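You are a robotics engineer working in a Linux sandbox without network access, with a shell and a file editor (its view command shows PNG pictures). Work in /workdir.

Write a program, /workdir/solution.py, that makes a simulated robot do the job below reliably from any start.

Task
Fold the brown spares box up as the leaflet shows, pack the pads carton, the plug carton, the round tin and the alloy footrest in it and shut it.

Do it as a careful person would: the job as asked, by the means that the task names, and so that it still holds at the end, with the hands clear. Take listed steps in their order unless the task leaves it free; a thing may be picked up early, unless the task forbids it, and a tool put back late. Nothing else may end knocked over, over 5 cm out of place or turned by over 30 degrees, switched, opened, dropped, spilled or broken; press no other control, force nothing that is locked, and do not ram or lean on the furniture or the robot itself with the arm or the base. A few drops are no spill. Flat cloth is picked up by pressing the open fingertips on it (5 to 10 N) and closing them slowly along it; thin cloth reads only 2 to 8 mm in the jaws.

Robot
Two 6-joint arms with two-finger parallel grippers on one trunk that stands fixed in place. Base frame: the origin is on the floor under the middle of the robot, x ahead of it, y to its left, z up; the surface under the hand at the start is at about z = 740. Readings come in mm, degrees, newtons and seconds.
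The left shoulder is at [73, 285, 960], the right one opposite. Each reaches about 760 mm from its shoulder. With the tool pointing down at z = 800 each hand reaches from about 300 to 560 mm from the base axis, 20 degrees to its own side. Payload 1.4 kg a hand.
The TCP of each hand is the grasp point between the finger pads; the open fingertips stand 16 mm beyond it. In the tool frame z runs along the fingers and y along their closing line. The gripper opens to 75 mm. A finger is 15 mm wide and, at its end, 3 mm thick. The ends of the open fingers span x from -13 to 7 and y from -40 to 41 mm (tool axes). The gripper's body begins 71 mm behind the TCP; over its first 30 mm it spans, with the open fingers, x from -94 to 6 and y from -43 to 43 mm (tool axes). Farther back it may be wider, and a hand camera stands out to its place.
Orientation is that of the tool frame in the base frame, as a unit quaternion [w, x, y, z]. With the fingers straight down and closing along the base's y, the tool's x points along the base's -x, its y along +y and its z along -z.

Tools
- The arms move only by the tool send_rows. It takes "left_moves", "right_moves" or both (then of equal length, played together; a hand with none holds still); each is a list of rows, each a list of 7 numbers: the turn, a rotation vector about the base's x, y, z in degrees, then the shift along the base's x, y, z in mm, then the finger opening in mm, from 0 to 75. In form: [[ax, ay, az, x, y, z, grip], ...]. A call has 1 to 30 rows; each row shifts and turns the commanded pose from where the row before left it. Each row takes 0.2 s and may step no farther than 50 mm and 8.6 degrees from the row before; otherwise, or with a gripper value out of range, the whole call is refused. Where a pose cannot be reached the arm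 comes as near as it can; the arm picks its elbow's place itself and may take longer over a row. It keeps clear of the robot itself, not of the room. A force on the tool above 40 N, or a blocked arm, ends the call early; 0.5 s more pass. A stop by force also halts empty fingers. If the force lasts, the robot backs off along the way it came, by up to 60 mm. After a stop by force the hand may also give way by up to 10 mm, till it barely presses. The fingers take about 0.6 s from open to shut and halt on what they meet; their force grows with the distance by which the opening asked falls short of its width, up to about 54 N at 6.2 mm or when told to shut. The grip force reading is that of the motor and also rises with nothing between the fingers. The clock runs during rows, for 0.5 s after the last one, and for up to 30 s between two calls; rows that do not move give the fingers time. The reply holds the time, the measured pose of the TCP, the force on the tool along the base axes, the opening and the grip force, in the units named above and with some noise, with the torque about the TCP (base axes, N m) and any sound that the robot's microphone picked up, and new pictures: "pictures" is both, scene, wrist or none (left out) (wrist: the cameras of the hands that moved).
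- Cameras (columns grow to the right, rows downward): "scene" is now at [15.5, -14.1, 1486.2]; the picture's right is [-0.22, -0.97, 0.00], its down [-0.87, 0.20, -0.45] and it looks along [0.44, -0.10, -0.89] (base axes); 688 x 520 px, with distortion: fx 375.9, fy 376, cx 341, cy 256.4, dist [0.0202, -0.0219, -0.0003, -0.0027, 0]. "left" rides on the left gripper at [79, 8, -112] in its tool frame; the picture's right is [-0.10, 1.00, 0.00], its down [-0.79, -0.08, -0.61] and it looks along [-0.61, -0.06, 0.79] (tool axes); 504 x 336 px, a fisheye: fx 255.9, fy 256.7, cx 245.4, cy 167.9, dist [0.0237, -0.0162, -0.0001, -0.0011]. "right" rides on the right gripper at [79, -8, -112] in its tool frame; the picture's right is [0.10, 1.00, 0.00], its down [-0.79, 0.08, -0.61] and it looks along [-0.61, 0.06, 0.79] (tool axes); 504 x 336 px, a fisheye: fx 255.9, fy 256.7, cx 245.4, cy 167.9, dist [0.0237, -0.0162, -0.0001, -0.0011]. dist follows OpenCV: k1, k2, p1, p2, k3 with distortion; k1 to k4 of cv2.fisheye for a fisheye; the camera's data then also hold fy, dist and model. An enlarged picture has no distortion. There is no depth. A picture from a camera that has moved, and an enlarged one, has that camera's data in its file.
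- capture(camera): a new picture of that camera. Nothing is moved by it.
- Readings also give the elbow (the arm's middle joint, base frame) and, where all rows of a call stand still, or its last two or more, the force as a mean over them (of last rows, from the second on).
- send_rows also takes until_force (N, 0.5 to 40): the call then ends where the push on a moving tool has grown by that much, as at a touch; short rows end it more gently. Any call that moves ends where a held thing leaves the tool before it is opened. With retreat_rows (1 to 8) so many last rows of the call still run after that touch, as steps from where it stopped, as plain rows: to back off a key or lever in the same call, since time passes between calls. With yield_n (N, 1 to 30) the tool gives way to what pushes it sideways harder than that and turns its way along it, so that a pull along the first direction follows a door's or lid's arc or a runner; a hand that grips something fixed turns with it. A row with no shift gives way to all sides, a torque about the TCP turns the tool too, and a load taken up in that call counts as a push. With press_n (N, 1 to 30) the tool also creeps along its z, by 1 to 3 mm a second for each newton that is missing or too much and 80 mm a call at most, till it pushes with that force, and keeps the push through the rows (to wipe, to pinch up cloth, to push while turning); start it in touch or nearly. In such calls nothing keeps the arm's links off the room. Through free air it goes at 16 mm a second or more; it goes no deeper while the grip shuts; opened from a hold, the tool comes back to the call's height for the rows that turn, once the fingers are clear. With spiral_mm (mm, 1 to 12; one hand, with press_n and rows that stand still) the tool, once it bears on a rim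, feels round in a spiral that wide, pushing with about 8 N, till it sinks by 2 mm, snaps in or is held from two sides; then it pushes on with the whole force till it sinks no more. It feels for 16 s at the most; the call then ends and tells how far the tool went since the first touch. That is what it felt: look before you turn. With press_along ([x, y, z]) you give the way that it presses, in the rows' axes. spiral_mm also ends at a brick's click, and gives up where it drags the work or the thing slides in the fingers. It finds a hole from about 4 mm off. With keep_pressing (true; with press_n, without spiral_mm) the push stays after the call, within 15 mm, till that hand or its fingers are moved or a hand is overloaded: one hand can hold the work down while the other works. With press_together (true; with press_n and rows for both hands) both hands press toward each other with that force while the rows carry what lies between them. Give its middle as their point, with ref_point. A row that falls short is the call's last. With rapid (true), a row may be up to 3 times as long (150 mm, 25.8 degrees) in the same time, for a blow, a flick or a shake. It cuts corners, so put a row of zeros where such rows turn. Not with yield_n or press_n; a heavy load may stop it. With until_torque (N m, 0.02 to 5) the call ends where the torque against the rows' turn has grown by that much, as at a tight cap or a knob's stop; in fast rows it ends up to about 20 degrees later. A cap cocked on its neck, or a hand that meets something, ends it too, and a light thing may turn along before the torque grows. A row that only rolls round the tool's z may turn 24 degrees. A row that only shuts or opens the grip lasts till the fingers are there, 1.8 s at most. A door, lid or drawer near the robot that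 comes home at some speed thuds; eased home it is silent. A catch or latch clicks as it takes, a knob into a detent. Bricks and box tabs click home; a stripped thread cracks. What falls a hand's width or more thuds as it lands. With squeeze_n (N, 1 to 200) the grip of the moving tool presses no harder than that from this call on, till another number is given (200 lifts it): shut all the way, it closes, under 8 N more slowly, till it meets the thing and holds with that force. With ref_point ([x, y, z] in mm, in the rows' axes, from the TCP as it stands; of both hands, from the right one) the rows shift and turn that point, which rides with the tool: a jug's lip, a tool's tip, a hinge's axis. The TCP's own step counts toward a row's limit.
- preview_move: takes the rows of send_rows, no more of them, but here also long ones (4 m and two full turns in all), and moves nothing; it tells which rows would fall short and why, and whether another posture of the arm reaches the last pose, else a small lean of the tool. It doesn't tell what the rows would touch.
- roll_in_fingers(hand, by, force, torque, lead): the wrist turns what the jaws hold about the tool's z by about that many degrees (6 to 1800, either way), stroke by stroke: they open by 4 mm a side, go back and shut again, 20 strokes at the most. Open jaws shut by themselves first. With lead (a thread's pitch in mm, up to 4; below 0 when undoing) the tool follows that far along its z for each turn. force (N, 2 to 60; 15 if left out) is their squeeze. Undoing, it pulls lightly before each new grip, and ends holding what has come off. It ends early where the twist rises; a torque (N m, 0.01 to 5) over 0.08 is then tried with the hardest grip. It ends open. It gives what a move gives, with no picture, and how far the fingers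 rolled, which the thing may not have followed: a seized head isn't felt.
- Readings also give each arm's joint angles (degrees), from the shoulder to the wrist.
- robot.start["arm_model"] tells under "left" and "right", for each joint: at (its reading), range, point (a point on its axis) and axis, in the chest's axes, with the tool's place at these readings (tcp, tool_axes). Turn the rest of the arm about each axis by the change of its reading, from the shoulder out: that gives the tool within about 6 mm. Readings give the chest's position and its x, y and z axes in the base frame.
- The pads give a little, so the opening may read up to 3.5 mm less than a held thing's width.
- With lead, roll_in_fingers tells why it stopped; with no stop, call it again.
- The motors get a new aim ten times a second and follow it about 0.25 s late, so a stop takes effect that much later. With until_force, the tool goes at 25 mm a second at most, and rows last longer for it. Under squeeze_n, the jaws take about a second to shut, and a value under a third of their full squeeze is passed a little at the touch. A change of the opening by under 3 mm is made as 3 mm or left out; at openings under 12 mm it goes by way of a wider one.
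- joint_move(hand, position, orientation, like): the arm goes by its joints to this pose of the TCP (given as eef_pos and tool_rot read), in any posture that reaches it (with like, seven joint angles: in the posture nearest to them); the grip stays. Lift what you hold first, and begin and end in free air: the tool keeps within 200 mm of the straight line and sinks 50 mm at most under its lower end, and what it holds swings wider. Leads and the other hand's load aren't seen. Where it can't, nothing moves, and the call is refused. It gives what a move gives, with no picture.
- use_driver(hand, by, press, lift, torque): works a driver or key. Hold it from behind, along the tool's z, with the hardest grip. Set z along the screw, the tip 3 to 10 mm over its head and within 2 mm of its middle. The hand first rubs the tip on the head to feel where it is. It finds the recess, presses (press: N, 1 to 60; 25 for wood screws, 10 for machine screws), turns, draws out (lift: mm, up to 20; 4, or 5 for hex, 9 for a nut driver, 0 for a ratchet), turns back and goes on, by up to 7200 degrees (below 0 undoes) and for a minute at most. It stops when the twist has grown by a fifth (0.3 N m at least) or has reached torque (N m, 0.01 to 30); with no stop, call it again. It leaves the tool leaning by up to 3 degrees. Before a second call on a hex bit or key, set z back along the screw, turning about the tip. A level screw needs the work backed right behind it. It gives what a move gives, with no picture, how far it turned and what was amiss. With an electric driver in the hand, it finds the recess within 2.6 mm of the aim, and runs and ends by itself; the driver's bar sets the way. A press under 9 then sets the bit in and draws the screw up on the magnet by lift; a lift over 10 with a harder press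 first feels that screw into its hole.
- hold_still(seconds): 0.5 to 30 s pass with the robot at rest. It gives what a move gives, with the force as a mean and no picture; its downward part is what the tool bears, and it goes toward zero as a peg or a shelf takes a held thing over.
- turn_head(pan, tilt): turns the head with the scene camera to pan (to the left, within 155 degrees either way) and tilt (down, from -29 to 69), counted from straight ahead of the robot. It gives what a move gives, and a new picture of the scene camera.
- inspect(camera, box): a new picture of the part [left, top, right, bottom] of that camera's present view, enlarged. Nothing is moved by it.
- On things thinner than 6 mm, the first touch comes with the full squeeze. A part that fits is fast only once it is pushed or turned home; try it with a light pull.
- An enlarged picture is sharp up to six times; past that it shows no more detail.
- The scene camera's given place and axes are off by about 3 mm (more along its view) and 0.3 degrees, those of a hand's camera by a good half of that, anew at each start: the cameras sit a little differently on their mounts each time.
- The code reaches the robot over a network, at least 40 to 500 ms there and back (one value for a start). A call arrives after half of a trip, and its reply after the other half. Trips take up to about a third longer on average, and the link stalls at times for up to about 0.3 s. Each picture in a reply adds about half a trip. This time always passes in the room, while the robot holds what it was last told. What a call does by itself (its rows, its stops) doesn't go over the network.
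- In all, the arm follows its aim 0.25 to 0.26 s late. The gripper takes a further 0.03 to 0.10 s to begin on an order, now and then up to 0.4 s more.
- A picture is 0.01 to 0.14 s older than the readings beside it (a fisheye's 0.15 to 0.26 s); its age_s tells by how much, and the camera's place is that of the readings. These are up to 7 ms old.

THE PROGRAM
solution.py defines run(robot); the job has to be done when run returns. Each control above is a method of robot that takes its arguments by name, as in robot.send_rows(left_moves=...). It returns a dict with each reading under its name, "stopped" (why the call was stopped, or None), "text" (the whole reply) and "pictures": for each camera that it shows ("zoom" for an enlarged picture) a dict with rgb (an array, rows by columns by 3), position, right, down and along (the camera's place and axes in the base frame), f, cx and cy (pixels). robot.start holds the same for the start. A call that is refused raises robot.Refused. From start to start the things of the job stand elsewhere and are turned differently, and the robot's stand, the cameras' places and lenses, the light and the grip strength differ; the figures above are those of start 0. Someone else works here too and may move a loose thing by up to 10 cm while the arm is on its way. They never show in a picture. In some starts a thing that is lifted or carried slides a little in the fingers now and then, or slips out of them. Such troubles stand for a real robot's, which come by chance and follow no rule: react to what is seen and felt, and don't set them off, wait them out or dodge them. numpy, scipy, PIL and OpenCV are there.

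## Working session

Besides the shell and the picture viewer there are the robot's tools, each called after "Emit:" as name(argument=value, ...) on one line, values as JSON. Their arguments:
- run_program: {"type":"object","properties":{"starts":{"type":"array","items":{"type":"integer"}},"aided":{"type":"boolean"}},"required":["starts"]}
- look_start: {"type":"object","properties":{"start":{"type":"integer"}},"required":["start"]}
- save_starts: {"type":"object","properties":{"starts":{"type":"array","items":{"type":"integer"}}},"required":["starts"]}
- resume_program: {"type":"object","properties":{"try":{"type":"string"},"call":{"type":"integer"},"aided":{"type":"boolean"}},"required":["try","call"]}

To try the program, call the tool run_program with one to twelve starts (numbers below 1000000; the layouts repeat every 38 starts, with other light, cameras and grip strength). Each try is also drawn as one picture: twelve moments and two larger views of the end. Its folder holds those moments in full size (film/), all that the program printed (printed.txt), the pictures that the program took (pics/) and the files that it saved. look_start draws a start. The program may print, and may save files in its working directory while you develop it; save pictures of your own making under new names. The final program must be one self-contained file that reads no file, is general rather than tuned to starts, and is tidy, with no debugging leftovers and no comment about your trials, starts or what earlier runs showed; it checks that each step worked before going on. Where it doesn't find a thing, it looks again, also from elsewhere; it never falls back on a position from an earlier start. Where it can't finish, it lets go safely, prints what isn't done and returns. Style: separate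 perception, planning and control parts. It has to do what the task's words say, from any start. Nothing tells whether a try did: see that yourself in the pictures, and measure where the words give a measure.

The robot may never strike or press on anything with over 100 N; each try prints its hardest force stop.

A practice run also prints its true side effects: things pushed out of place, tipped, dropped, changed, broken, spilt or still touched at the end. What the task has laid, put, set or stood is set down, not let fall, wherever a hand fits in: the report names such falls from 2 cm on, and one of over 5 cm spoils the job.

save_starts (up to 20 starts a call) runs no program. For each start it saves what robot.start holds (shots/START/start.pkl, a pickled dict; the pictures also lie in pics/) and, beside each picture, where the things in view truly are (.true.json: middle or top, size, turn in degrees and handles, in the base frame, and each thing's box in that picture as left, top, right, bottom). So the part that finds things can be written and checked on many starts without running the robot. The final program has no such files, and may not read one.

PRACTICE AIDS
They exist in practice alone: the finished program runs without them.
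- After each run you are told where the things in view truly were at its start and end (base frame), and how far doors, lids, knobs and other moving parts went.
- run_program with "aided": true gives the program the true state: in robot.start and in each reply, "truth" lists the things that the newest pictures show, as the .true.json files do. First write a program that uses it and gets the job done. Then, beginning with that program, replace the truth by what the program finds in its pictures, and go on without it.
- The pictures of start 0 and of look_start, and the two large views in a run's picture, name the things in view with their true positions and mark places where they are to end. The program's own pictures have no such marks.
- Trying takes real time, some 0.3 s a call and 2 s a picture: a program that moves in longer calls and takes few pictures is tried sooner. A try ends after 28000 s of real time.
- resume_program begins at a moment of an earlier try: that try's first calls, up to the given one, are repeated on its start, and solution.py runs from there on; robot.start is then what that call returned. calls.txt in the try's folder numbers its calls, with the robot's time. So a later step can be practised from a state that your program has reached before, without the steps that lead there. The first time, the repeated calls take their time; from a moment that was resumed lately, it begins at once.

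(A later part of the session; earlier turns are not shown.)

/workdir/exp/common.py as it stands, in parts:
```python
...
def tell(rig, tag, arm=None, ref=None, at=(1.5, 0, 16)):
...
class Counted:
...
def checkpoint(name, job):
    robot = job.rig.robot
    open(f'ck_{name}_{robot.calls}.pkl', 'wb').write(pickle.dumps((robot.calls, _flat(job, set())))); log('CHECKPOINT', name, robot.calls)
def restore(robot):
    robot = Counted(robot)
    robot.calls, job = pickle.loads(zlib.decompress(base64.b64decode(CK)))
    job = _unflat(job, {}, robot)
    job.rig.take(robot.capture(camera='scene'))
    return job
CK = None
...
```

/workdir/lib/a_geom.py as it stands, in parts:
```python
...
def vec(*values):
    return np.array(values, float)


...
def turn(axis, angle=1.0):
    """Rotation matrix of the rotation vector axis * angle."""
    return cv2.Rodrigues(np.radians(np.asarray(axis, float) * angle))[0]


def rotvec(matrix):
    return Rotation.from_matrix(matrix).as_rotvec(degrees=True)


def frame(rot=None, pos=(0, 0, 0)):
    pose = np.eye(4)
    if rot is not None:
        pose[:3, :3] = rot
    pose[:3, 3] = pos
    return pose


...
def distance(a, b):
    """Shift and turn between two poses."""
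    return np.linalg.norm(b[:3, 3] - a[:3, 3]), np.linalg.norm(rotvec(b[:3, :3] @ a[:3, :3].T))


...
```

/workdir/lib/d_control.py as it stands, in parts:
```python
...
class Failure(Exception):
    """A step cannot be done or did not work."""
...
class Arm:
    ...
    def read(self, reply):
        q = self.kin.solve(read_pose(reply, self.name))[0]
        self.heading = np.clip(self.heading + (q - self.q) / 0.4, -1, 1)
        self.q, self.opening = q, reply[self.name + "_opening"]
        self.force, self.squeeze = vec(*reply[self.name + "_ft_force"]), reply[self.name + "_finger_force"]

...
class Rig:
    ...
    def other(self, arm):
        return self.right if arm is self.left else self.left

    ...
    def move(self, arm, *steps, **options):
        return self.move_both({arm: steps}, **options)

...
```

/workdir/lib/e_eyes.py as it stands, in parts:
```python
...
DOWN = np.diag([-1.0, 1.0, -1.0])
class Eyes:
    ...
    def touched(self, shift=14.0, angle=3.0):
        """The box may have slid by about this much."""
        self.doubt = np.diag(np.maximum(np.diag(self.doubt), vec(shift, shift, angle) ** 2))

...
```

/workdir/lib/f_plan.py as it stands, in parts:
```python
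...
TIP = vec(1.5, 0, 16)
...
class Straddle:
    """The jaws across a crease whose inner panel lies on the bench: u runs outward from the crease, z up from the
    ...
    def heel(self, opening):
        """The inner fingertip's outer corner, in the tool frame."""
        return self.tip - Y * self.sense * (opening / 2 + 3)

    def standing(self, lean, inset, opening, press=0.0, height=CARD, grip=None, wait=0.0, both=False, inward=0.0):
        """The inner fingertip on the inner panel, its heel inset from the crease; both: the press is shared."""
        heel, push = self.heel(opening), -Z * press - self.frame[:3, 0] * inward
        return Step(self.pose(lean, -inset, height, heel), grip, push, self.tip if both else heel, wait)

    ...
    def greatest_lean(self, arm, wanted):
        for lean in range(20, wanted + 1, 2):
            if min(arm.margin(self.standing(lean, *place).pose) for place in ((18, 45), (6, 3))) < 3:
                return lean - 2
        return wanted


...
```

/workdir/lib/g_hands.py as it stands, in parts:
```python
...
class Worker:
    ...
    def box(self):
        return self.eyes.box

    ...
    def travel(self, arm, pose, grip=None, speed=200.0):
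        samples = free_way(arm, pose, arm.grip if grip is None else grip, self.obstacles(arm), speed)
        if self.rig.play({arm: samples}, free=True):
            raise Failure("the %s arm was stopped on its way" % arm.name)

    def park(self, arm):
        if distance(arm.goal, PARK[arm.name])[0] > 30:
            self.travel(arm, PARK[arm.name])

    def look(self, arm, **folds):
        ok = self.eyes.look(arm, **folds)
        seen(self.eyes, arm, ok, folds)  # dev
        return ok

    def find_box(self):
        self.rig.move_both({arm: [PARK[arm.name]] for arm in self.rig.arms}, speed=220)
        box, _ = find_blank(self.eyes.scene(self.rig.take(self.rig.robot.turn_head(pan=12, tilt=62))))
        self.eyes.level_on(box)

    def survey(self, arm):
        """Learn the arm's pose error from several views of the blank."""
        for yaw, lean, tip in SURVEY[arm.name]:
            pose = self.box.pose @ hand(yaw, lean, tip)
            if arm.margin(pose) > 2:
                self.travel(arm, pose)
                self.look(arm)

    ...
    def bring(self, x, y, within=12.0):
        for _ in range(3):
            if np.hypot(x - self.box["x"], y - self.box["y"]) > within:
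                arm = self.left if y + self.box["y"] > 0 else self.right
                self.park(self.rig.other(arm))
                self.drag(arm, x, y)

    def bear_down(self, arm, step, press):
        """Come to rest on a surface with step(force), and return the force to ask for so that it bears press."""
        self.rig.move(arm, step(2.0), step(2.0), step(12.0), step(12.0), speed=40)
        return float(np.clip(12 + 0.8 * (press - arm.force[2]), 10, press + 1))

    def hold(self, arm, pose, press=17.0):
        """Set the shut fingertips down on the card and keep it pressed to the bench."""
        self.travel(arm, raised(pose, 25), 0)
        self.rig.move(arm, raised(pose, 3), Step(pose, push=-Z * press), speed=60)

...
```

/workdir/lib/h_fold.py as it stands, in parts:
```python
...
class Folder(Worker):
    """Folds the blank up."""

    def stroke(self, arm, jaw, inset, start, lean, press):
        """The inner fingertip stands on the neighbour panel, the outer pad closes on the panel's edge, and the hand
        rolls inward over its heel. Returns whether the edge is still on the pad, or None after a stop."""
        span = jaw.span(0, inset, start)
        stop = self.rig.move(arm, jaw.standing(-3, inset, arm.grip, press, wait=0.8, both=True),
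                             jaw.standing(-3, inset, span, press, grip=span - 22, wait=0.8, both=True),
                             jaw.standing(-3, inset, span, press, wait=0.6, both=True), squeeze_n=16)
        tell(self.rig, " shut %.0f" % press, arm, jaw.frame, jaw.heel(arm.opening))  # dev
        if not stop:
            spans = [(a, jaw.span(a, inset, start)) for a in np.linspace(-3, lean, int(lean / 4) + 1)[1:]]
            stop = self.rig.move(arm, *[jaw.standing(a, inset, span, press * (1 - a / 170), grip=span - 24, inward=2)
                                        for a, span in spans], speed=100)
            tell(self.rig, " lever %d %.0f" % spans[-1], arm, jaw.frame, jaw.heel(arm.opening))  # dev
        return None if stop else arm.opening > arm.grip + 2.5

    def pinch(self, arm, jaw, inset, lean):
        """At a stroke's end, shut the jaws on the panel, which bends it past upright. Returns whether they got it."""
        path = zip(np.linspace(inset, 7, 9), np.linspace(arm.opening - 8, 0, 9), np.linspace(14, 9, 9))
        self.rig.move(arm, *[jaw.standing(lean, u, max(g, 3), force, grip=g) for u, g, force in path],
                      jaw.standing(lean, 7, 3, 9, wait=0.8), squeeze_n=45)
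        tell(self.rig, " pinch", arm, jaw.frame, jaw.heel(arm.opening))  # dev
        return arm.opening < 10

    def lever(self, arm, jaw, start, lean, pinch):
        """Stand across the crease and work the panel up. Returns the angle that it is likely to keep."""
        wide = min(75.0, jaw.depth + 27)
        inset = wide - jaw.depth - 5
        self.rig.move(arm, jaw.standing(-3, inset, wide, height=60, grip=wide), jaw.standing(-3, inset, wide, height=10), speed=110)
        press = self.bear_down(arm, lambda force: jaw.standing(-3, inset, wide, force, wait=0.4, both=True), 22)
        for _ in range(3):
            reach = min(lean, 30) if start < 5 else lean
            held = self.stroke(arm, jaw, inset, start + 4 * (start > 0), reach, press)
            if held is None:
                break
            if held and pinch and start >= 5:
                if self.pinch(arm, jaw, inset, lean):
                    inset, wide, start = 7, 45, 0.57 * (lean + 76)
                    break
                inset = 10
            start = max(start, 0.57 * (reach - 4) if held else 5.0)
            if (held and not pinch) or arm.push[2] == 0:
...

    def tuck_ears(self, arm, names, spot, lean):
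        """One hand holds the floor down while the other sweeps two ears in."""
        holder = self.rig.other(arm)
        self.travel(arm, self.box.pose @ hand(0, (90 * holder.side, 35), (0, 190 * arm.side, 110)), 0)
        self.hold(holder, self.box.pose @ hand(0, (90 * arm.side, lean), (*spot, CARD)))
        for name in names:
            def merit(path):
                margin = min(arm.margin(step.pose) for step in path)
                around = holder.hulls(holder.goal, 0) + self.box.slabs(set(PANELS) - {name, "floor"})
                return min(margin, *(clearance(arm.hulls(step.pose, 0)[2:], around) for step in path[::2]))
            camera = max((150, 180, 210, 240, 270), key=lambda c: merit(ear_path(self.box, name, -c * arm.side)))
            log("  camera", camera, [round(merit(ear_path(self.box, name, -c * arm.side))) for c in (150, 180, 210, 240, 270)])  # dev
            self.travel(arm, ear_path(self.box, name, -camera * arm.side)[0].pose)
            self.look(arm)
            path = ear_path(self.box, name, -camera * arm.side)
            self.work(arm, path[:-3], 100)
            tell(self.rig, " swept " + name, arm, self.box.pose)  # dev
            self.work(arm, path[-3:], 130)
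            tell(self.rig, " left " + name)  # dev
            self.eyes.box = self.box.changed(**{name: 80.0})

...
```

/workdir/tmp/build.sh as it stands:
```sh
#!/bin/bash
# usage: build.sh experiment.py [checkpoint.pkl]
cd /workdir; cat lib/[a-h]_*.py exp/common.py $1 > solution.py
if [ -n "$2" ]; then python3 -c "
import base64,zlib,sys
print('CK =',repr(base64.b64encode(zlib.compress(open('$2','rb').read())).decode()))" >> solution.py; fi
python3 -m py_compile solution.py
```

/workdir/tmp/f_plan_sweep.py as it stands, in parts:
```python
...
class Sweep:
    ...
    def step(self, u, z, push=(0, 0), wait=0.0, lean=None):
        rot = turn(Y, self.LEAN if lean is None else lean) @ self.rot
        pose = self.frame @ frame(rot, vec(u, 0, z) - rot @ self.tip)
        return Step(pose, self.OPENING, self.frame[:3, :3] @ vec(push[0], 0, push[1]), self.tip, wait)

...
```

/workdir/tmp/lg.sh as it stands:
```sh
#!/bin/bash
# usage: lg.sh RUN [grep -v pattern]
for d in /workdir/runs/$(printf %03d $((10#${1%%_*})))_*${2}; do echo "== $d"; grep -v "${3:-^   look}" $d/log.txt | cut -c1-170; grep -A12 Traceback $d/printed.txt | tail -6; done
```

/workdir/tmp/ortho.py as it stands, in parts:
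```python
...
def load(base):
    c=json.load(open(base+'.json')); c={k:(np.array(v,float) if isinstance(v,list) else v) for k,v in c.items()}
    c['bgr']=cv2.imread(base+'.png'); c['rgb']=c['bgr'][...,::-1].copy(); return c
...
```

```bash
cd /workdir && tmp/lg.sh 34 "" "^XXX"
```

```text
== /workdir/runs/034_start15
   look l True n 190 sup 0.99 miss [ 8. -8. -4. -1. -3. -0.] box 417 89 -1.6 
   look l True n 165 sup 0.99 miss [-1. -2.  1. -0. -1.  0.] box 417 89 -1.6 
   look l True n 138 sup 1.00 miss [-3.  2.  1.  0.  0.  0.] box 417 89 -1.6 
   look l True n 135 sup 0.99 miss [ 2.  1.  3. -0.  0.  0.] box 417 89 -1.6 
[29.2] drag [-4 6 -0] l g 75.0 gF 0 tip [376 123 740] off [ 0 -2 -3] rot [-1 -0 1] F [ 4 -2 9] lag 49/9 | (388 100 741 -3 0)  
[30.9] drag [-2 1 -0] l g 75.0 gF 0 tip [374 129 740] off [ 3 -3 -3] rot [-1 -1 1] F [ 6 -6 11] lag 49/9 | (385 103 741 -3 0)  
[33.3] dragged |   
   look l True n 131 sup 1.00 miss [-2.  2. -1.  0. -0.  1.] box 388 101 -2.6 
   look r True n 291 sup 1.00 miss [  7. -10.  -6.  -1.   3.   1.] box 387 101 -2.7 
   look r True n 199 sup 1.00 miss [ 4. -2. -1.  0.  0.  0.] box 386 101 -2.7 
   look r True n 301 sup 1.00 miss [ 1.  0. -2. -0. -0. -0.] box 386 101 -2.6 
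CHECKPOINT placed 26
   look l True n 150 sup 1.00 miss [-4. -2. -2. -0.  0. -0.] box 388 101 -2.4 
[62.5] shut 18 l g 61.3 gF 16 tip [-12  2 -3] off [ 2 2 -6] rot [ 0 -0 0] F [ 8 -2 16] lag 61/7 |   
[64.8] lever 30 64 l g 42.2 gF 0 tip [-8 3 -3] off [ -1  3 -11] rot [ 0 -1 0] F [ 4 -0 8] lag 69/12 | far=8  
[70.8] shut 18 l g 57.9 gF 14 tip [-11  1 -3] off [ 2 1 -6] rot [-0 -0 -1] F [ 3 -1 16] lag 60/7 |   
[74.2] lever 54 55 l g 31.8 gF 0 tip [-17  1 -3] off [ -6  1 -15] rot [-1 1 -1] F [ 3 -1 9] lag 70/13 | (366 104 741 -3 0) far=11  
[81.3] shut 18 l g 46.0 gF 10 tip [-8 4 -4] off [-1 4 -6] rot [ 1 0 -0] F [ 3 -2 15] lag 58/7 | (374 102 745 -3 2) far=3  
[85.3] lever 54 55 l g 43.5 gF 10 tip [-13  4  2] off [ 1 4 -6] rot [-0 -1 -0] F [ 2 -0 13] lag 81/15 | (369 101 741 -2 0) far=60  
[88.8] pinch l g 0.0 gF 40 tip [-3 -0 -0] off [ 3 -0 -4] rot [-1 -1 0] F [0 0 8] lag 48/9 | (375 95 741 0 0) far=20  
[92.8] far | (368 97 741 0 0) far=23  
   look l True n 130 sup 0.92 miss [23.  2. -1.  0.  1. -3.] box 367 93 0.2 far 4(23)
[101.5] drag [-3 -2 0] l g 74.9 gF 0 tip [373 136 738] off [ 3 6 -4] rot [ 1 -0 0] F [-6 -1 10] lag 23/3 | (383 113 741 1 0)  
[104.0] dragged |   
   look l True n 102 sup 0.79 miss [-2. -7. -7.  1.  1. -1.] box 385 114 1.5 
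   look l True n 147 sup 0.91 miss [ 2.  4.  1. -0. -0.  0.] box 384 112 1.5 
[114.3] shut 18 l g 53.4 gF 9 tip [-8 -2 -4] off [ 2 -2 -6] rot [-0 -1 0] F [ 5 -3 16] lag 58/7 | far=27  
[118.3] lever 54 55 l g 30.4 gF 3 tip [-9 -2 8] off [0 0 0] rot [0 0 0] F [ 0 0 -0] lag 0/0 | (374 113 741 1 0) far=98 STOP row 14 (left hand): the held thing left the to
[122.4] far | (362 115 741 1 0) far=49  
   look l True n 119 sup 0.92 miss [25.  5.  5.  0. -0.  1.] box 360 111 1.0 far 40(49)
[130.8] drag [-3 -1 0] l g 75.0 gF 0 tip [373 131 738] off [ 3 1 -4] rot [ 0 -0 -0] F [-7 1 8] lag 21/3 | (382 114 741 2 0)  
[133.3] dragged |   
   look l True n 126 sup 1.00 miss [-2. -2.  0.  0. -1. -1.] box 384 112 1.9 
   look l True n 140 sup 0.95 miss [ 3.  1.  0. -0.  0.  0.] box 383 112 1.9 
[144.0] shut 18 l g 35.8 gF 1 tip [-14 -1 -4] off [-4 -1 -6] rot [-0 1 -0] F [ 4 -1 15] lag 50/5 | (384 114 741 2 0) far=62  
[147.9] lever 54 30 l g 5.8 gF 2 tip [-19 -0 -2] off [ -9 -0 -14] rot [-0 1 -1] F [ 3 1 10] lag 61/11 | (370 114 741 2 0) far=139 far_back=-8 far_front=-8  
[155.4] shut 18 l g 30.4 gF 0 tip [-12 -0 -4] off [-5 -0 -6] rot [-0 1 -0] F [ 6 -2 17] lag 50/5 | (372 113 741 3 0) far=72 far_back=0 far_front=0  
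[158.9] lever 54 30 l g 9.1 gF 31 tip [-20 -2 -4] off [ -9 -2 -15] rot [ 0 3 -3] F [ 6 -0 16] lag 62/10 | (363 114 741 0 0) far=130  
[162.9] pinch l g 8.1 gF 43 tip [-14 -3 -3] off [-6 -3 -3] rot [ 0 1 -2] F [-10  7 24] lag 43/7 | (365 112 741 0 0) far=132  
[167.0] far | (363 114 741 1 0) far=75  
   look l True n 63 sup 0.93 miss [  8.  -6. -10.   0.   0.   1.] box 363 111 0.8 far 78(75)
[175.6] drag [-4 -2 0] l g 74.9 gF 0 tip [387 132 738] off [ 3 2 -4] rot [ 0 -0 0] F [-9 2 8] lag 21/3 | (393 114 741 2 0)  
[178.1] dragged |   
   look l True n 121 sup 0.98 miss [ 2.  0. -1. -0. -1. -2.] box 395 113 2.3 
   look l True n 178 sup 0.99 miss [-0. -1. -0.  0. -0.  0.] box 395 113 2.2 
[188.6] shut 15 l g 60.3 gF 11 tip [-10 -3 -1] off [ 3 -3 -4] rot [1 1 0] F [-7 1 18] lag 27/5 | (389 114 741 2 0)  
[190.8] lever 30 64 l g 41.2 gF 0 tip [-5 -4 -1] off [ 2 -4 -10] rot [ 1 1 -1] F [-4 -0 5] lag 19/3 |   
[196.8] shut 15 l g 56.1 gF 16 tip [-5 -4 -1] off [ 7 -4 -4] rot [ 1 2 -0] F [-7 1 20] lag 25/4 | (387 114 741 2 0) near=2  
[200.4] lever 46 58 l g 32.5 gF 0 tip [-10 -6 -1] off [ -2 -6 -13] rot [ 1 -0 -2] F [-8 2 6] lag 23/4 | (394 116 741 2 0) near=0  
[206.9] shut 15 l g 54.5 gF 16 tip [-8 -7 -1] off [ 4 -7 -4] rot [2 1 0] F [-6 2 18] lag 25/4 | (392 116 741 2 0) near=2  
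[210.0] lever 46 58 l g 34.0 gF 0 tip [-10 -7 -1] off [ -1 -7 -13] rot [ 1 -0 -2] F [-7 1 6] lag 23/4 | (400 117 741 2 0)  
[216.3] near |   
   look l True n 176 sup 0.99 miss [-6. -5.  2.  0.  0.  0.] box 402 117 2.0 near 5(2)
   look l True n 177 sup 0.99 miss [-0.  1. -0.  0.  0.  0.] box 402 117 1.9 
[226.0] shut 16 l g 60.5 gF 15 tip [-10 -3 -2] off [ 4 -3 -4] rot [ 1 1 -0] F [-6 -0 19] lag 30/5 | (395 117 741 2 0)  
[228.3] lever 30 62 l g 40.9 gF 0 tip [-5 -4 -2] off [ 3 -4 -10] rot [ 1 1 -1] F [-7 0 6] lag 21/4 | near=4  
[234.2] shut 16 l g 56.0 gF 17 tip [-4 -4 -2] off [ 9 -4 -4] rot [ 1 2 -0] F [-7 0 21] lag 27/5 |   
[237.3] lever 44 54 l g 29.9 gF 0 tip [-6 -5 -1] off [ 3 -5 -12] rot [ 1 1 -1] F [-6 -0 6] lag 28/6 | (399 119 741 1 0)  
[243.7] shut 16 l g 52.6 gF 13 tip [-5 -6 -2] off [ 7 -6 -4] rot [2 1 0] F [-5 1 20] lag 27/5 |   
[246.8] lever 44 54 l g 40.0 gF 8 tip [-6 -5 4] off [ 6 -5 -3] rot [ 1 2 -1] F [-8 1 10] lag 37/7 | (406 119 741 1 0) near=48  
[250.3] pinch l g 0.0 gF 44 tip [-7 -3 -2] off [-1 -3 -5] rot [-0 -0 -1] F [ 4 -0 7] lag 22/4 | (408 120 741 1 0) near=14 far=74  
[254.0] near | near=16  
   look l True n 177 sup 0.99 miss [-9. -3. -0.  0. -0.  1.] box 410 119 1.3 near 15(16)
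[263.2] drag [ 0 1 -0] l g 74.9 gF 0 tip [379 128 738] off [-4 -2 -5] rot [-0 0 -1] F [8 0 9] lag 34/6 | (393 112 741 0 0)  
[265.6] dragged |   
   look l True n 123 sup 0.99 miss [-3. -1. -0. -0. -1.  1.] box 395 109 0.2 
   look l True n 180 sup 0.99 miss [ 0. -1.  0.  0. -0.  0.] box 395 109 0.2 
[276.2] shut 15 l g 57.3 gF 13 tip [-10 -4 -2] off [ 4 -4 -4] rot [1 1 0] F [-7 -0 20] lag 27/5 | (390 112 741 0 0)  
[279.3] lever 46 52 l g 35.8 gF 9 tip [-6 -5 8] off [ 5 -5 -1] rot [ 1 2 -1] F [-3 1 13] lag 37/7 | (397 113 741 0 0) near=72  
[282.8] pinch l g 2.2 gF 44 tip [-1 -4 9] off [ 6 -4 6] rot [1 2 0] F [ 7 -2 7] lag 33/6 | (372 113 741 2 0) near=138 near_back=-5 near_front=-5  
[286.5] near | (376 111 741 2 0) near=75 near_back=0 near_front=0  
   look l True n 188 sup 0.97 miss [16.  1.  1.  0. -0. -1.] box 380 110 1.7 near 71(75)
CHECKPOINT sides 124
[295.1] drag [ 2 -2 0] l g 74.7 gF 1 tip [365 104 739] off [-4 -0 -4] rot [ 1 1 -0] F [-4 8 10] lag 29/4 | (375 89 741 1 0)  
[297.6] dragged |   
   look l True n 110 sup 0.96 miss [-2. -3. -1.  0. -1.  1.] box 376 89 0.9 
   look r True n 155 sup 1.00 miss [-1.  3.  0.  0.  0. -0.] box 377 87 1.1 
[312.8] shut 15 r g 61.2 gF 13 tip [-12 -4  1] off [ 4 -4 -2] rot [-1 1 -0] F [-3 -4 19] lag 53/7 | (376 85 741 1 0)  
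[315.2] lever 30 64 r g 41.0 gF 0 tip [-8 -4 2] off [ 1 -4 -7] rot [-1 1 0] F [-2 -5 11] lag 36/3 |   
[321.1] shut 15 r g 54.2 gF 15 tip [ -3 -12  1] off [ 10 -12 -1] rot [-1 3 0] F [-1 -5 20] lag 47/6 |   
[323.4] lever 30 61 r g 46.4 gF 11 tip [ -2 -12  4] off [ 11 -12 -3] rot [-3 2 -1] F [-4 -7 12] lag 40/3 | inner=25 top=11  
[326.6] inner | (377 96 742 2 0) inner=6 top=0  
   look r True n 156 sup 1.00 miss [ 0. -9. -0.  0.  0. -1.] box 376 96 1.9 inner 5(6)
CHECKPOINT inner 142
  camera 150 [21, 20, 19, 17, 13]
   look l True n 197 sup 0.98 miss [-4.  4. -0. -0.  0.  0.] box 378 94 1.7 
OUT OF REACH ["row 4 (row 4: the arm would meet the robot's body; short by 13.0 mm and 0.0 degrees)"]
[341.7] swept near_back l g 0.0 gF 44 tip [-117 122  52] off [-5 3 -1] rot [1 1 0] F [ 0 -1 -3] lag 6/1 | near=59  
[344.6] left near_back |   
  camera 240 [30, 6, 0, 31, 30]
   look l True n 155 sup 0.79 miss [-1. -1. -3. -0. -0.  0.] box 378 95 1.5 
[354.4] swept far_back l g 0.0 gF 44 tip [107 32 39] off [29 -7 20] rot [-1 -5 1] F [-6 2 3] lag 6/0 | far_back=170 far=58  
[357.3] left far_back | far_back=89 far=60  
CHECKPOINT back_ears 156
  camera 180 [10, 19, 15, 6, 18]
   look r True n 92 sup 0.96 miss [-2.  2. -1. -0. -1.  0.] box 378 94 1.5 
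[375.5] swept far_front r g 0.0 gF 44 tip [ 89 -39 24] off [9 1 4] rot [ 1 -1 -1] F [-9 -7 3] lag 13/2 | (380 95 741 1 0) far_front=172 far=67  
[378.3] left far_front | far_front=92  
  camera 180 [18, 24, 8, 18, 14]
   look r True n 125 sup 0.82 miss [-1. -2. -2. -0.  0.  0.] box 379 95 1.4 
OUT OF REACH ["row 3 (row 3: the arm would meet the robot's body; short by 5.0 mm and 0.0 degrees)"]
[384.4] swept near_front r g 0.0 gF 44 tip [-112 -126  47] off [-1 -1 1] rot [-0 0 -0] F [ 0 1 -4] lag 12/1 | far_front=0  
[387.3] left near_front | far_front=92  
CHECKPOINT front_ears 169
   look r True n 129 sup 0.93 miss [ 2. -1.  0.  0.  0.  0.] box 379 95 1.4 
[392.9] roll r g 0.0 gF 44 tip [108  4  7] off [ 6 4 -1] rot [-1 -1 -1] F [ 2 -5 1] lag 12/2 | inner=4 top=-2  
[394.7] roll r g 0.0 gF 43 tip [40 6 47] off [-15  6 17] rot [ 3 -2 1] F [ 0 -0 -3] lag 18/3 | inner=6 top=0  
[397.6] roll r g 42.0 gF 0 tip [-57 -4 95] off [-57 -4 32] rot [10 -1 3] F [-7 -6 1] lag 8/1 | (378 90 741 1 0)  
[399.8] roll r g 51.0 gF 0 tip [-50 -10 35] off [-13 -10 -23] rot [-0 1 1] F [-5 -5 2] lag 7/1 |   
[401.4] roll r g 41.5 gF 0 tip [-23 -15  5] off [ 15 -15 -23] rot [-4 3 0] F [-6 -4 5] lag 22/3 |   
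[403.1] roll r g 12.3 gF 0 tip [ -6 -11  4] off [ 10 -11 -8] rot [-3 2 0] F [5 6 4] lag 10/2 |   
[404.7] roll r g 0.0 gF 44 tip [-2 -9 4] off [ 4 -9 -8] rot [-2 2 0] F [ 4 6 -1] lag 14/3 | far_front=96  
CHECKPOINT front 179
== /workdir/runs/034_start23
   look l True n 193 sup 0.99 miss [-2. -5.  2.  2. -3. -2.] box 446 59 -4.6 
   look l True n 174 sup 1.00 miss [ 2. -1. -0. -0. -1.  0.] box 446 59 -4.6 
   look l True n 138 sup 1.00 miss [-4.  1.  1.  0.  0.  1.] box 446 59 -4.6 
   look l True n 138 sup 1.00 miss [ 0. -0.  4.  0. -0.  0.] box 446 59 -4.6 
[36.3] drag [-19 17 -0] l g 74.8 gF 0 tip [390 113 745] off [ 13 -13  2] rot [-4 -3 1] F [ 7 -6 13] lag 68/13 | (411 84 741 -7 0)  
[38.6] drag [-1 2 -0] l g 74.8 gF 0 tip [373 127 745] off [ 15 -15  2] rot [-4 -3 1] F [ 5 -5 13] lag 68/13 | (394 97 741 -8 0)  
[41.4] dragged |   
   look l True n 132 sup 1.00 miss [-2.  5. -1.  0. -0.  3.] box 386 97 -7.8 
   look r True n 295 sup 1.00 miss [-4. -3. -5. -0.  2.  0.] box 386 97 -7.8 
   look r True n 127 sup 1.00 miss [-1. -1. -1.  0.  0.  0.] box 386 97 -7.8 
   look r True n 199 sup 1.00 miss [ 3. -2. -1.  0.  0. -0.] box 386 97 -7.8 
   look r True n 299 sup 0.99 miss [ 1. -2. -2. -0. -0. -0.] box 385 97 -7.7 
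CHECKPOINT placed 28
   look l True n 148 sup 1.00 miss [-3. -3. -1. -0.  0. -0.] box 387 98 -7.6 
[80.2] shut 17 l g 65.1 gF 9 tip [-13  0  3] off [ 3 0 -0] rot [-0 -1 -0] F [ 8 -4 17] lag 63/7 |   
[82.9] lever 30 64 l g 50.6 gF 0 tip [-11  1  2] off [ 1 1 -4] rot [ 0 -2 0] F [ 1 1 11] lag 74/13 | far=12  
[89.7] shut 17 l g 58.0 gF 10 tip [-7 0 3] off [7 0 0] rot [-0 -2 -1] F [ 8 -4 16] lag 65/8 |   
[94.4] lever 54 50 l g 33.2 gF 10 tip [-8 1 15] off [5 1 6] rot [-1 -4 0] F [ 0 -1 13] lag 94/18 | (385 99 741 -7 0) far=76  
[98.2] pinch l g 2.9 gF 37 tip [ 5 1 22] off [12 1 19] rot [-1 -6 1] F [-7 2 16] lag 79/15 | (434 89 741 -5 0) far=144 far_back=-14 far_front=-14  
[102.7] far | (409 97 741 -7 0) far=78 far_back=-3 far_front=-3  
   look l True n 124 sup 0.87 miss [-15.   5.   0.  -1.  -0.   0.] box 401 94 -7.5 far 76(78)
   look l True n 182 sup 0.99 miss [-1. -1.  1.  0.  0. -0.] box 402 95 -7.2 
[116.8] shut 13 l g 58.4 gF 14 tip [-10 -5  4] off [ 3 -5 1] rot [1 1 1] F [-6 2 20] lag 28/5 | (406 97 741 -7 0) far_front=0  
[119.4] lever 30 64 l g 41.8 gF 0 tip [-4 -5 4] off [ 3 -4 -5] rot [ 1 1 -0] F [-7 0 8] lag 22/3 |   
[126.1] shut 13 l g 53.5 gF 13 tip [-4 -5 3] off [ 7 -5 1] rot [1 1 0] F [-7 0 22] lag 26/4 | (404 98 741 -7 0)  
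[129.9] lever 42 59 l g 33.6 gF 0 tip [-8 -5 4] off [-0 -5 -7] rot [ 0 -0 -1] F [-8 1 6] lag 24/4 |   
[136.9] shut 13 l g 57.1 gF 16 tip [-6 -5 3] off [ 6 -5 1] rot [2 1 0] F [-7 1 20] lag 27/4 |   
[140.6] lever 42 59 l g 33.4 gF 0 tip [-2 -4 4] off [ 5 -4 -7] rot [ 1 1 -1] F [-7 1 5] lag 27/5 | (402 98 741 -8 0)  
[147.4] near |   
   look l True n 185 sup 0.99 miss [ 6. -2.  1.  0. -0.  0.] box 396 96 -7.3 near 0(0)
   look l True n 182 sup 0.99 miss [ 2.  0.  1.  0. -0.  0.] box 395 96 -7.4 
[160.1] shut 10 l g 56.9 gF 15 tip [-9 -1 4] off [ 3 -1 1] rot [1 1 0] F [-8 1 18] lag 23/4 | (399 98 741 -8 0)  
[162.7] lever 30 63 l g 39.9 gF 0 tip [-4 -1 4] off [ 3 -1 -5] rot [ 1 1 -0] F [-8 0 7] lag 20/3 |   
[169.4] shut 10 l g 52.1 gF 14 tip [-4 -2 4] off [ 6 -2 1] rot [1 1 0] F [-6 1 19] lag 22/3 |   
[172.7] lever 42 59 l g 35.5 gF 0 tip [-7 -4 4] off [ 2 -4 -7] rot [ 1 0 -1] F [-9 3 5] lag 22/4 | (404 99 741 -8 0)  
[179.7] shut 10 l g 48.7 gF 13 tip [-5 3 4] off [4 3 2] rot [-0 1 -1] F [-7 -0 16] lag 25/4 | far_back=0  
[182.9] lever 42 59 l g 33.6 gF 0 tip [-6 -2 4] off [ 1 -2 -7] rot [ 0 -0 -1] F [-8 2 5] lag 22/3 | (405 103 741 -8 0) far_back=-3  
[189.8] near |   
   look l True n 177 sup 1.00 miss [-4. -6.  1.  0.  0.  0.] box 400 101 -7.7 near 1(0)
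   look l True n 180 sup 0.99 miss [-0.  0.  1.  0.  0.  0.] box 400 101 -7.7 
[202.1] shut 11 l g 59.6 gF 16 tip [-10 -6  4] off [ 3 -5 1] rot [1 1 1] F [-6 2 20] lag 24/4 | (403 103 741 -8 0)  
[204.8] lever 30 63 l g 39.3 gF 0 tip [-4 -5 4] off [ 3 -5 -5] rot [ 1 1 -0] F [-7 1 8] lag 22/3 | (401 103 741 -8 0)  
[211.4] shut 11 l g 54.4 gF 15 tip [-4 -5 4] off [ 7 -5 1] rot [2 1 0] F [-9 3 22] lag 23/3 |   
[214.7] lever 42 59 l g 35.1 gF 0 tip [-4 -4 4] off [ 4 -4 -7] rot [ 1 1 -1] F [-9 1 4] lag 25/5 | (406 102 741 -8 0)  
[221.8] shut 11 l g 50.0 gF 13 tip [-5 6 4] off [4 6 1] rot [-1 1 -1] F [-9 -1 20] lag 28/5 | far_back=0  
[225.0] lever 42 59 l g 36.3 gF 0 tip [-5 3 4] off [ 4 3 -7] rot [-0 0 -0] F [-9 1 6] lag 26/4 | near=10 far_back=-3  
[231.8] near | near=8  
   look l True n 181 sup 0.99 miss [-1. -1.  1.  0. -0.  0.] box 401 101 -8.2 near 9(8)
   look l True n 180 sup 0.99 miss [ 0. -0.  0.  0.  0. -0.] box 401 101 -8.2 
[244.1] shut 10 l g 58.8 gF 14 tip [-10 -5  4] off [ 4 -5 2] rot [1 1 1] F [-8 2 19] lag 23/3 | (403 103 741 -9 0) far=77  
[247.3] lever 42 57 l g 34.0 gF 0 tip [-4 -3 4] off [ 4 -3 -7] rot [ 1 1 -1] F [-9 2 5] lag 25/4 | (408 102 742 -8 0) near=11  
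[254.3] shut 10 l g 49.4 gF 11 tip [-5 4 4] off [4 4 2] rot [-0 1 -0] F [-8 1 19] lag 26/4 | near=8 far_back=0  
[257.7] lever 42 57 l g 35.5 gF 11 tip [-2 3 14] off [7 3 4] rot [-0 2 -0] F [-6 -2 9] lag 35/5 | (410 103 741 -9 0) near=58 far_back=-3  
[264.9] shut 10 l g 46.2 gF 11 tip [-6 1 4] off [1 1 2] rot [-0 0 -0] F [-7 1 17] lag 26/5 | (407 103 741 -9 0) near=26 far_back=0  
[268.5] lever 42 57 l g 32.5 gF 5 tip [-6 3 13] off [0 0 0] rot [0 0 0] F [-1 2 1] lag 0/0 | (409 104 741 -9 0) near=81 far_back=-3 STOP row 11 (left hand): the held thin
[272.3] near | (421 104 741 -8 0) near=38  
   look l True n 173 sup 0.99 miss [-14.  -2.  -0.   0.   0.  -0.] box 415 103 -7.9 near 37(38)
[283.0] drag [-13  4 -0] l g 74.5 gF 0 tip [397 128 744] off [10 -3 2] rot [-1 -2 0] F [ 8 -2 14] lag 62/12 | (414 105 741 -8 0) far_front=-3  
[285.1] drag [-7 3 -0] l g 74.5 gF 0 tip [391 130 746] off [17 -6 3] rot [-2 -4 0] F [ 6 -1 14] lag 68/13 | (407 107 741 -9 0)  
[287.1] drag [ 3 -0 -0] l g 74.5 gF 0 tip [380 133 745] off [14 -5 2] rot [-1 -3 0] F [ 8 -2 13] lag 64/12 | (398 109 741 -9 0)  
[289.9] dragged |   
   look l True n 115 sup 0.92 miss [-2.  2. -0. -0. -0.  1.] box 391 108 -8.8 
   look l True n 181 sup 0.99 miss [-1.  0. -0.  0. -0. -0.] box 392 108 -8.7 
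[303.2] shut 10 l g 33.4 gF 1 tip [-10 -1  4] off [-3 -1 2] rot [ 1 -0 -1] F [-3 1 17] lag 26/4 | (396 110 741 -9 0) near=55 far_front=0  
[307.0] lever 42 36 l g 10.1 gF 2 tip [-10 -1  4] off [0 0 0] rot [0 0 0] F [ 0 -1 1] lag 0/0 | (400 110 741 -9 0) near=120 STOP row 11 (left hand): the held thing left t
[310.8] near | (411 108 741 -8 0) near=62  
   look l True n 162 sup 0.92 miss [-13.   3.   0.   0.  -0.  -1.] box 405 107 -7.9 near 60(62)
  File "solution.py", line 1346, in run
    job.crease(L, 'far', 35, Y, (380, 110)); job.crease(L, 'near', 30, Y, (394, 110), 20); checkpoint('sides', job)
                                             ~~~~~~~~~~^^^^^^^^^^^^^^^^^^^^^^^^^^^^^^^^^^
  File "solution.py", line 1222, in crease
    raise Failure("the %s panel does not stay up" % name)
<run_path>.Failure: the near panel does not stay up
```

View /workdir/runs/034_start15/film.png

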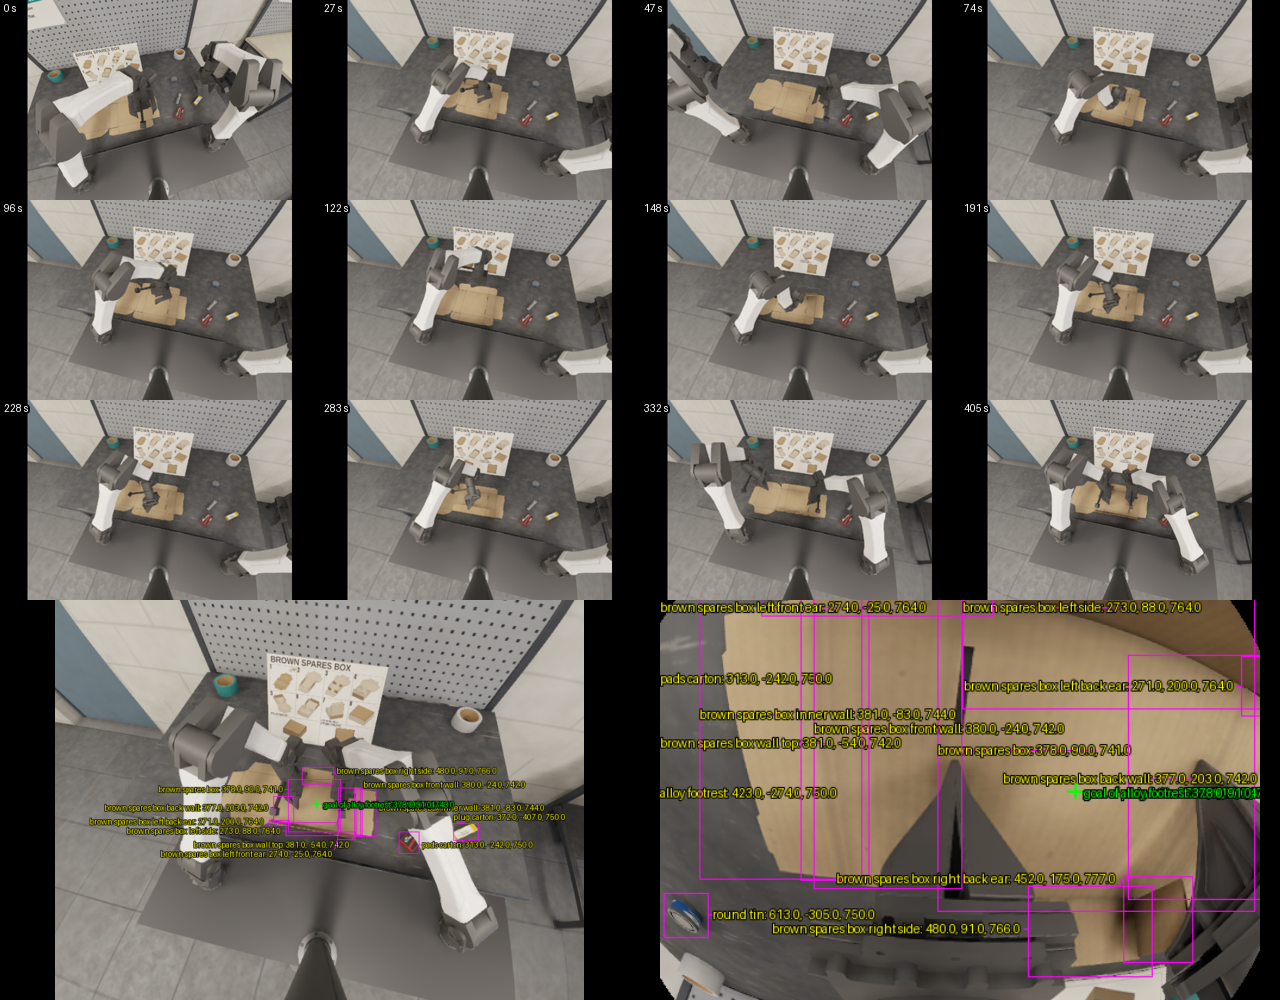

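```bash
cd /workdir && python3 - <<'EOF'
import re
p='lib/h_fold.py'; s=open(p).read()
a=s.index('    def stroke(self'); b=s.index('    def tuck_ears')
new='''    def stroke(self, arm, jaw, inset, start, lean, press):
        """The outer pad bears on the panel's edge and carries it up while the hand rolls inward over its heel."""
        spans = [(a, jaw.span(a, inset, start)) for a in np.linspace(-3, lean, int(lean / 4) + 1)[1:]]
        self.rig.move(arm, *[jaw.standing(a, inset, span, press * (1 - a / 200), grip=span - 20, inward=2)
                             for a, span in spans], speed=100)
        tell(self.rig, " lever %d %.0f" % spans[-1], arm, jaw.frame, jaw.heel(arm.opening))  # dev

    def pinch(self, arm, jaw, inset, lean):
        """Shut the jaws on the half raised panel and bend it far past upright."""
        path = zip(np.linspace(inset, 5, 5), np.linspace(arm.opening - 6, 0, 5), np.linspace(16, 9, 5))
        self.rig.move(arm, *[jaw.standing(0, u, max(g, 3), force, grip=g) for u, g, force in path],
                      jaw.standing(0, 5, 3, 9, wait=0.6), squeeze_n=45)
        tell(self.rig, " pinch", arm, jaw.frame, jaw.heel(arm.opening))  # dev
        self.rig.move(arm, *[jaw.standing(a, 5 + a / 25, 3, 9 + a / 12) for a in np.linspace(0, lean, 8)],
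                      jaw.standing(lean, 5 + lean / 25, 3, 9 + lean / 12, wait=0.4), speed=100)
        tell(self.rig, " bent %d" % lean, arm, jaw.frame, jaw.heel(arm.opening))  # dev

    def lever(self, arm, jaw, start, lean):
        """Stand across the crease and work the panel further up. Returns whether the jaws got it by its faces."""
        wide = min(75.0, jaw.depth + 27)
        inset = wide - jaw.depth - 5
        self.rig.move(arm, jaw.standing(-3, inset, wide, height=60, grip=wide), jaw.standing(-3, inset, wide, height=10), speed=110)
        press = self.bear_down(arm, lambda force: jaw.standing(-3, inset, wide, force, wait=0.4, both=True), 27 - start / 6)
        half = inset + 0.4 * jaw.depth - 3
        span = max(half, jaw.span(0, inset, start))
        self.rig.move(arm, jaw.standing(-3, inset, span, press, grip=half, wait=0.8, both=True),
                      jaw.standing(-3, inset, span, press, wait=0.6, both=True), squeeze_n=19)
        tell(self.rig, " shut %.0f" % press, arm, jaw.frame, jaw.heel(arm.opening))  # dev
        pinched = arm.opening < half + 6
        if pinched:
            self.pinch(arm, jaw, inset, lean)
            inset, wide = 7, 45
        else:
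            self.stroke(arm, jaw, inset, start, min(lean, 34) if start < 5 else lean, press)
        now, press = np.degrees(np.arcsin(jaw.frame[:3, 0] @ arm.goal[:3, 2])), min(8.0, -arm.push[2])
        self.rig.move(arm, jaw.standing(now, inset, wide, press, grip=wide, wait=0.8),
                      jaw.standing(min(now, 10 if pinched else 30), inset, wide, height=10), jaw.standing(0, inset + 4, wide, height=45),
                      jaw.standing(0, 25, 75, height=75, grip=75), speed=130, free=True, squeeze_n=200)
        return pinched

    def crease(self, arm, name, along, camera, place, tilt=0.0, lean=52, enough=66):
        """Lever a flat panel up till it keeps the angle enough."""
        for _ in range(8):
            self.bring(*place, 22)
            self.park(self.rig.other(arm))
            jaw = Straddle(self.box, name, along, camera, tilt)
            above = jaw.standing(0, 25, 75, height=75).pose
            if distance(arm.goal, above)[0] > 30:
                self.travel(arm, above, 75)
                self.look(arm)
                jaw = Straddle(self.box, name, along, camera, tilt)
            self.lever(arm, jaw, self.box[name], jaw.greatest_lean(arm, lean))
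            tell(self.rig, name)  # dev
            self.eyes.touched()
            self.look(arm, **{name: (0, 90)})
            if self.box[name] >= enough:
                return
        raise Failure("the %s panel does not stay up" % name)

'''
s=s[:a]+new+s[b:]
open(p,'w').write(s)
p='lib/g_hands.py'; s=open(p).read()
a=s.index('        self.rig.move(arm, step(2.0), step(2.0), step(12.0)'); b=s.index('    def hold(self')
s=s[:a]+'''        asked = 12.0
        self.rig.move(arm, step(2.0), step(2.0), step(asked), step(asked), speed=40)
        for _ in range(2):
            if abs(press - arm.force[2]) > 2.5:
                asked = float(np.clip(asked + 0.8 * (press - arm.force[2]), 8, press + 3))
                self.rig.move(arm, step(asked), step(asked))
        return asked

'''+s[b:]
open(p,'w').write(s)
EOF
cat > exp/e11.py <<'EOF'
def place(job, x, y):
    job.find_box(); job.survey(job.left); job.bring(x, y); job.park(job.left); job.survey(job.right); job.park(job.right)
def probe(job):
    out = open('probe.txt', 'w')
    for arm, ys in ((job.left, (0, 110, 220)), (job.right, (-30, -130))):
        for y in ys:
            for cam, tilt in ((180, 19), (180, 0), (135 * arm.side, 19), (-135 * arm.side, 19), (90 * arm.side, 19), (90 * arm.side, 0), (-90 * arm.side, 19)):
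                for z in (755, 800):
                    rot = turn(Z, cam - 180) @ DOWN @ turn(Y, -19 * (tilt > 0))
                    pose = frame(rot, vec(380, y, z) - rot @ TIP)
                    rows = [[*map(float, rotvec(rot @ arm.aim[:3, :3].T)), *map(float, pose[:3, 3] - arm.aim[:3, 3]), 0]] + [[0, 0, 0, -10, 0, 0, 0]] * 22
                    try:
                        r = job.rig.robot.preview_move(**{arm.name + '_moves': rows})
                        out.write('%s y %d cam %d tilt %d z %d: %s\n' % (arm.name, y, cam, tilt, z, r['text'][:260].replace('\n', ' ')))
                    except Exception as e:
                        out.write('refused %s\n' % e)
def run(robot):
    job = restore(robot) if CK else Folder(Counted(robot))
    L, R = job.left, job.right
    def stage(n): 
        if getattr(job, 'stage', 0) < n: job.stage = n; return True
    if stage(1):
        place(job, 385, 105); checkpoint('placed', job)
    if stage(2):
        job.crease(L, 'far', 35, Y, (372, 110)); job.crease(L, 'near', 30, Y, (400, 110), 20); checkpoint('sides', job)
    if stage(3):
        job.crease(R, 'inner', 0, -X, (385, 85), 10, 45, 14); checkpoint('inner', job)
        job.park(R)
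        if abs(robot.start['left_eef_pos'][0] - START15) < 0.5: probe(job)
EOF
python3 - <<'EOF'
import pickle
d=pickle.load(open('/workdir/shots/15/start.pkl','rb')); print(d['left_eef_pos'])
open('/workdir/exp/e11.py','a').write('START15 = %s\n'%d['left_eef_pos'][0])
EOF
tmp/build.sh exp/e11.py && python3 tmp/fake.py 15 2>&1 | tail -3
```

```text
[272.0, -0.9, 953.2]
dry run ended: t 118 calls 43 pics 2
```

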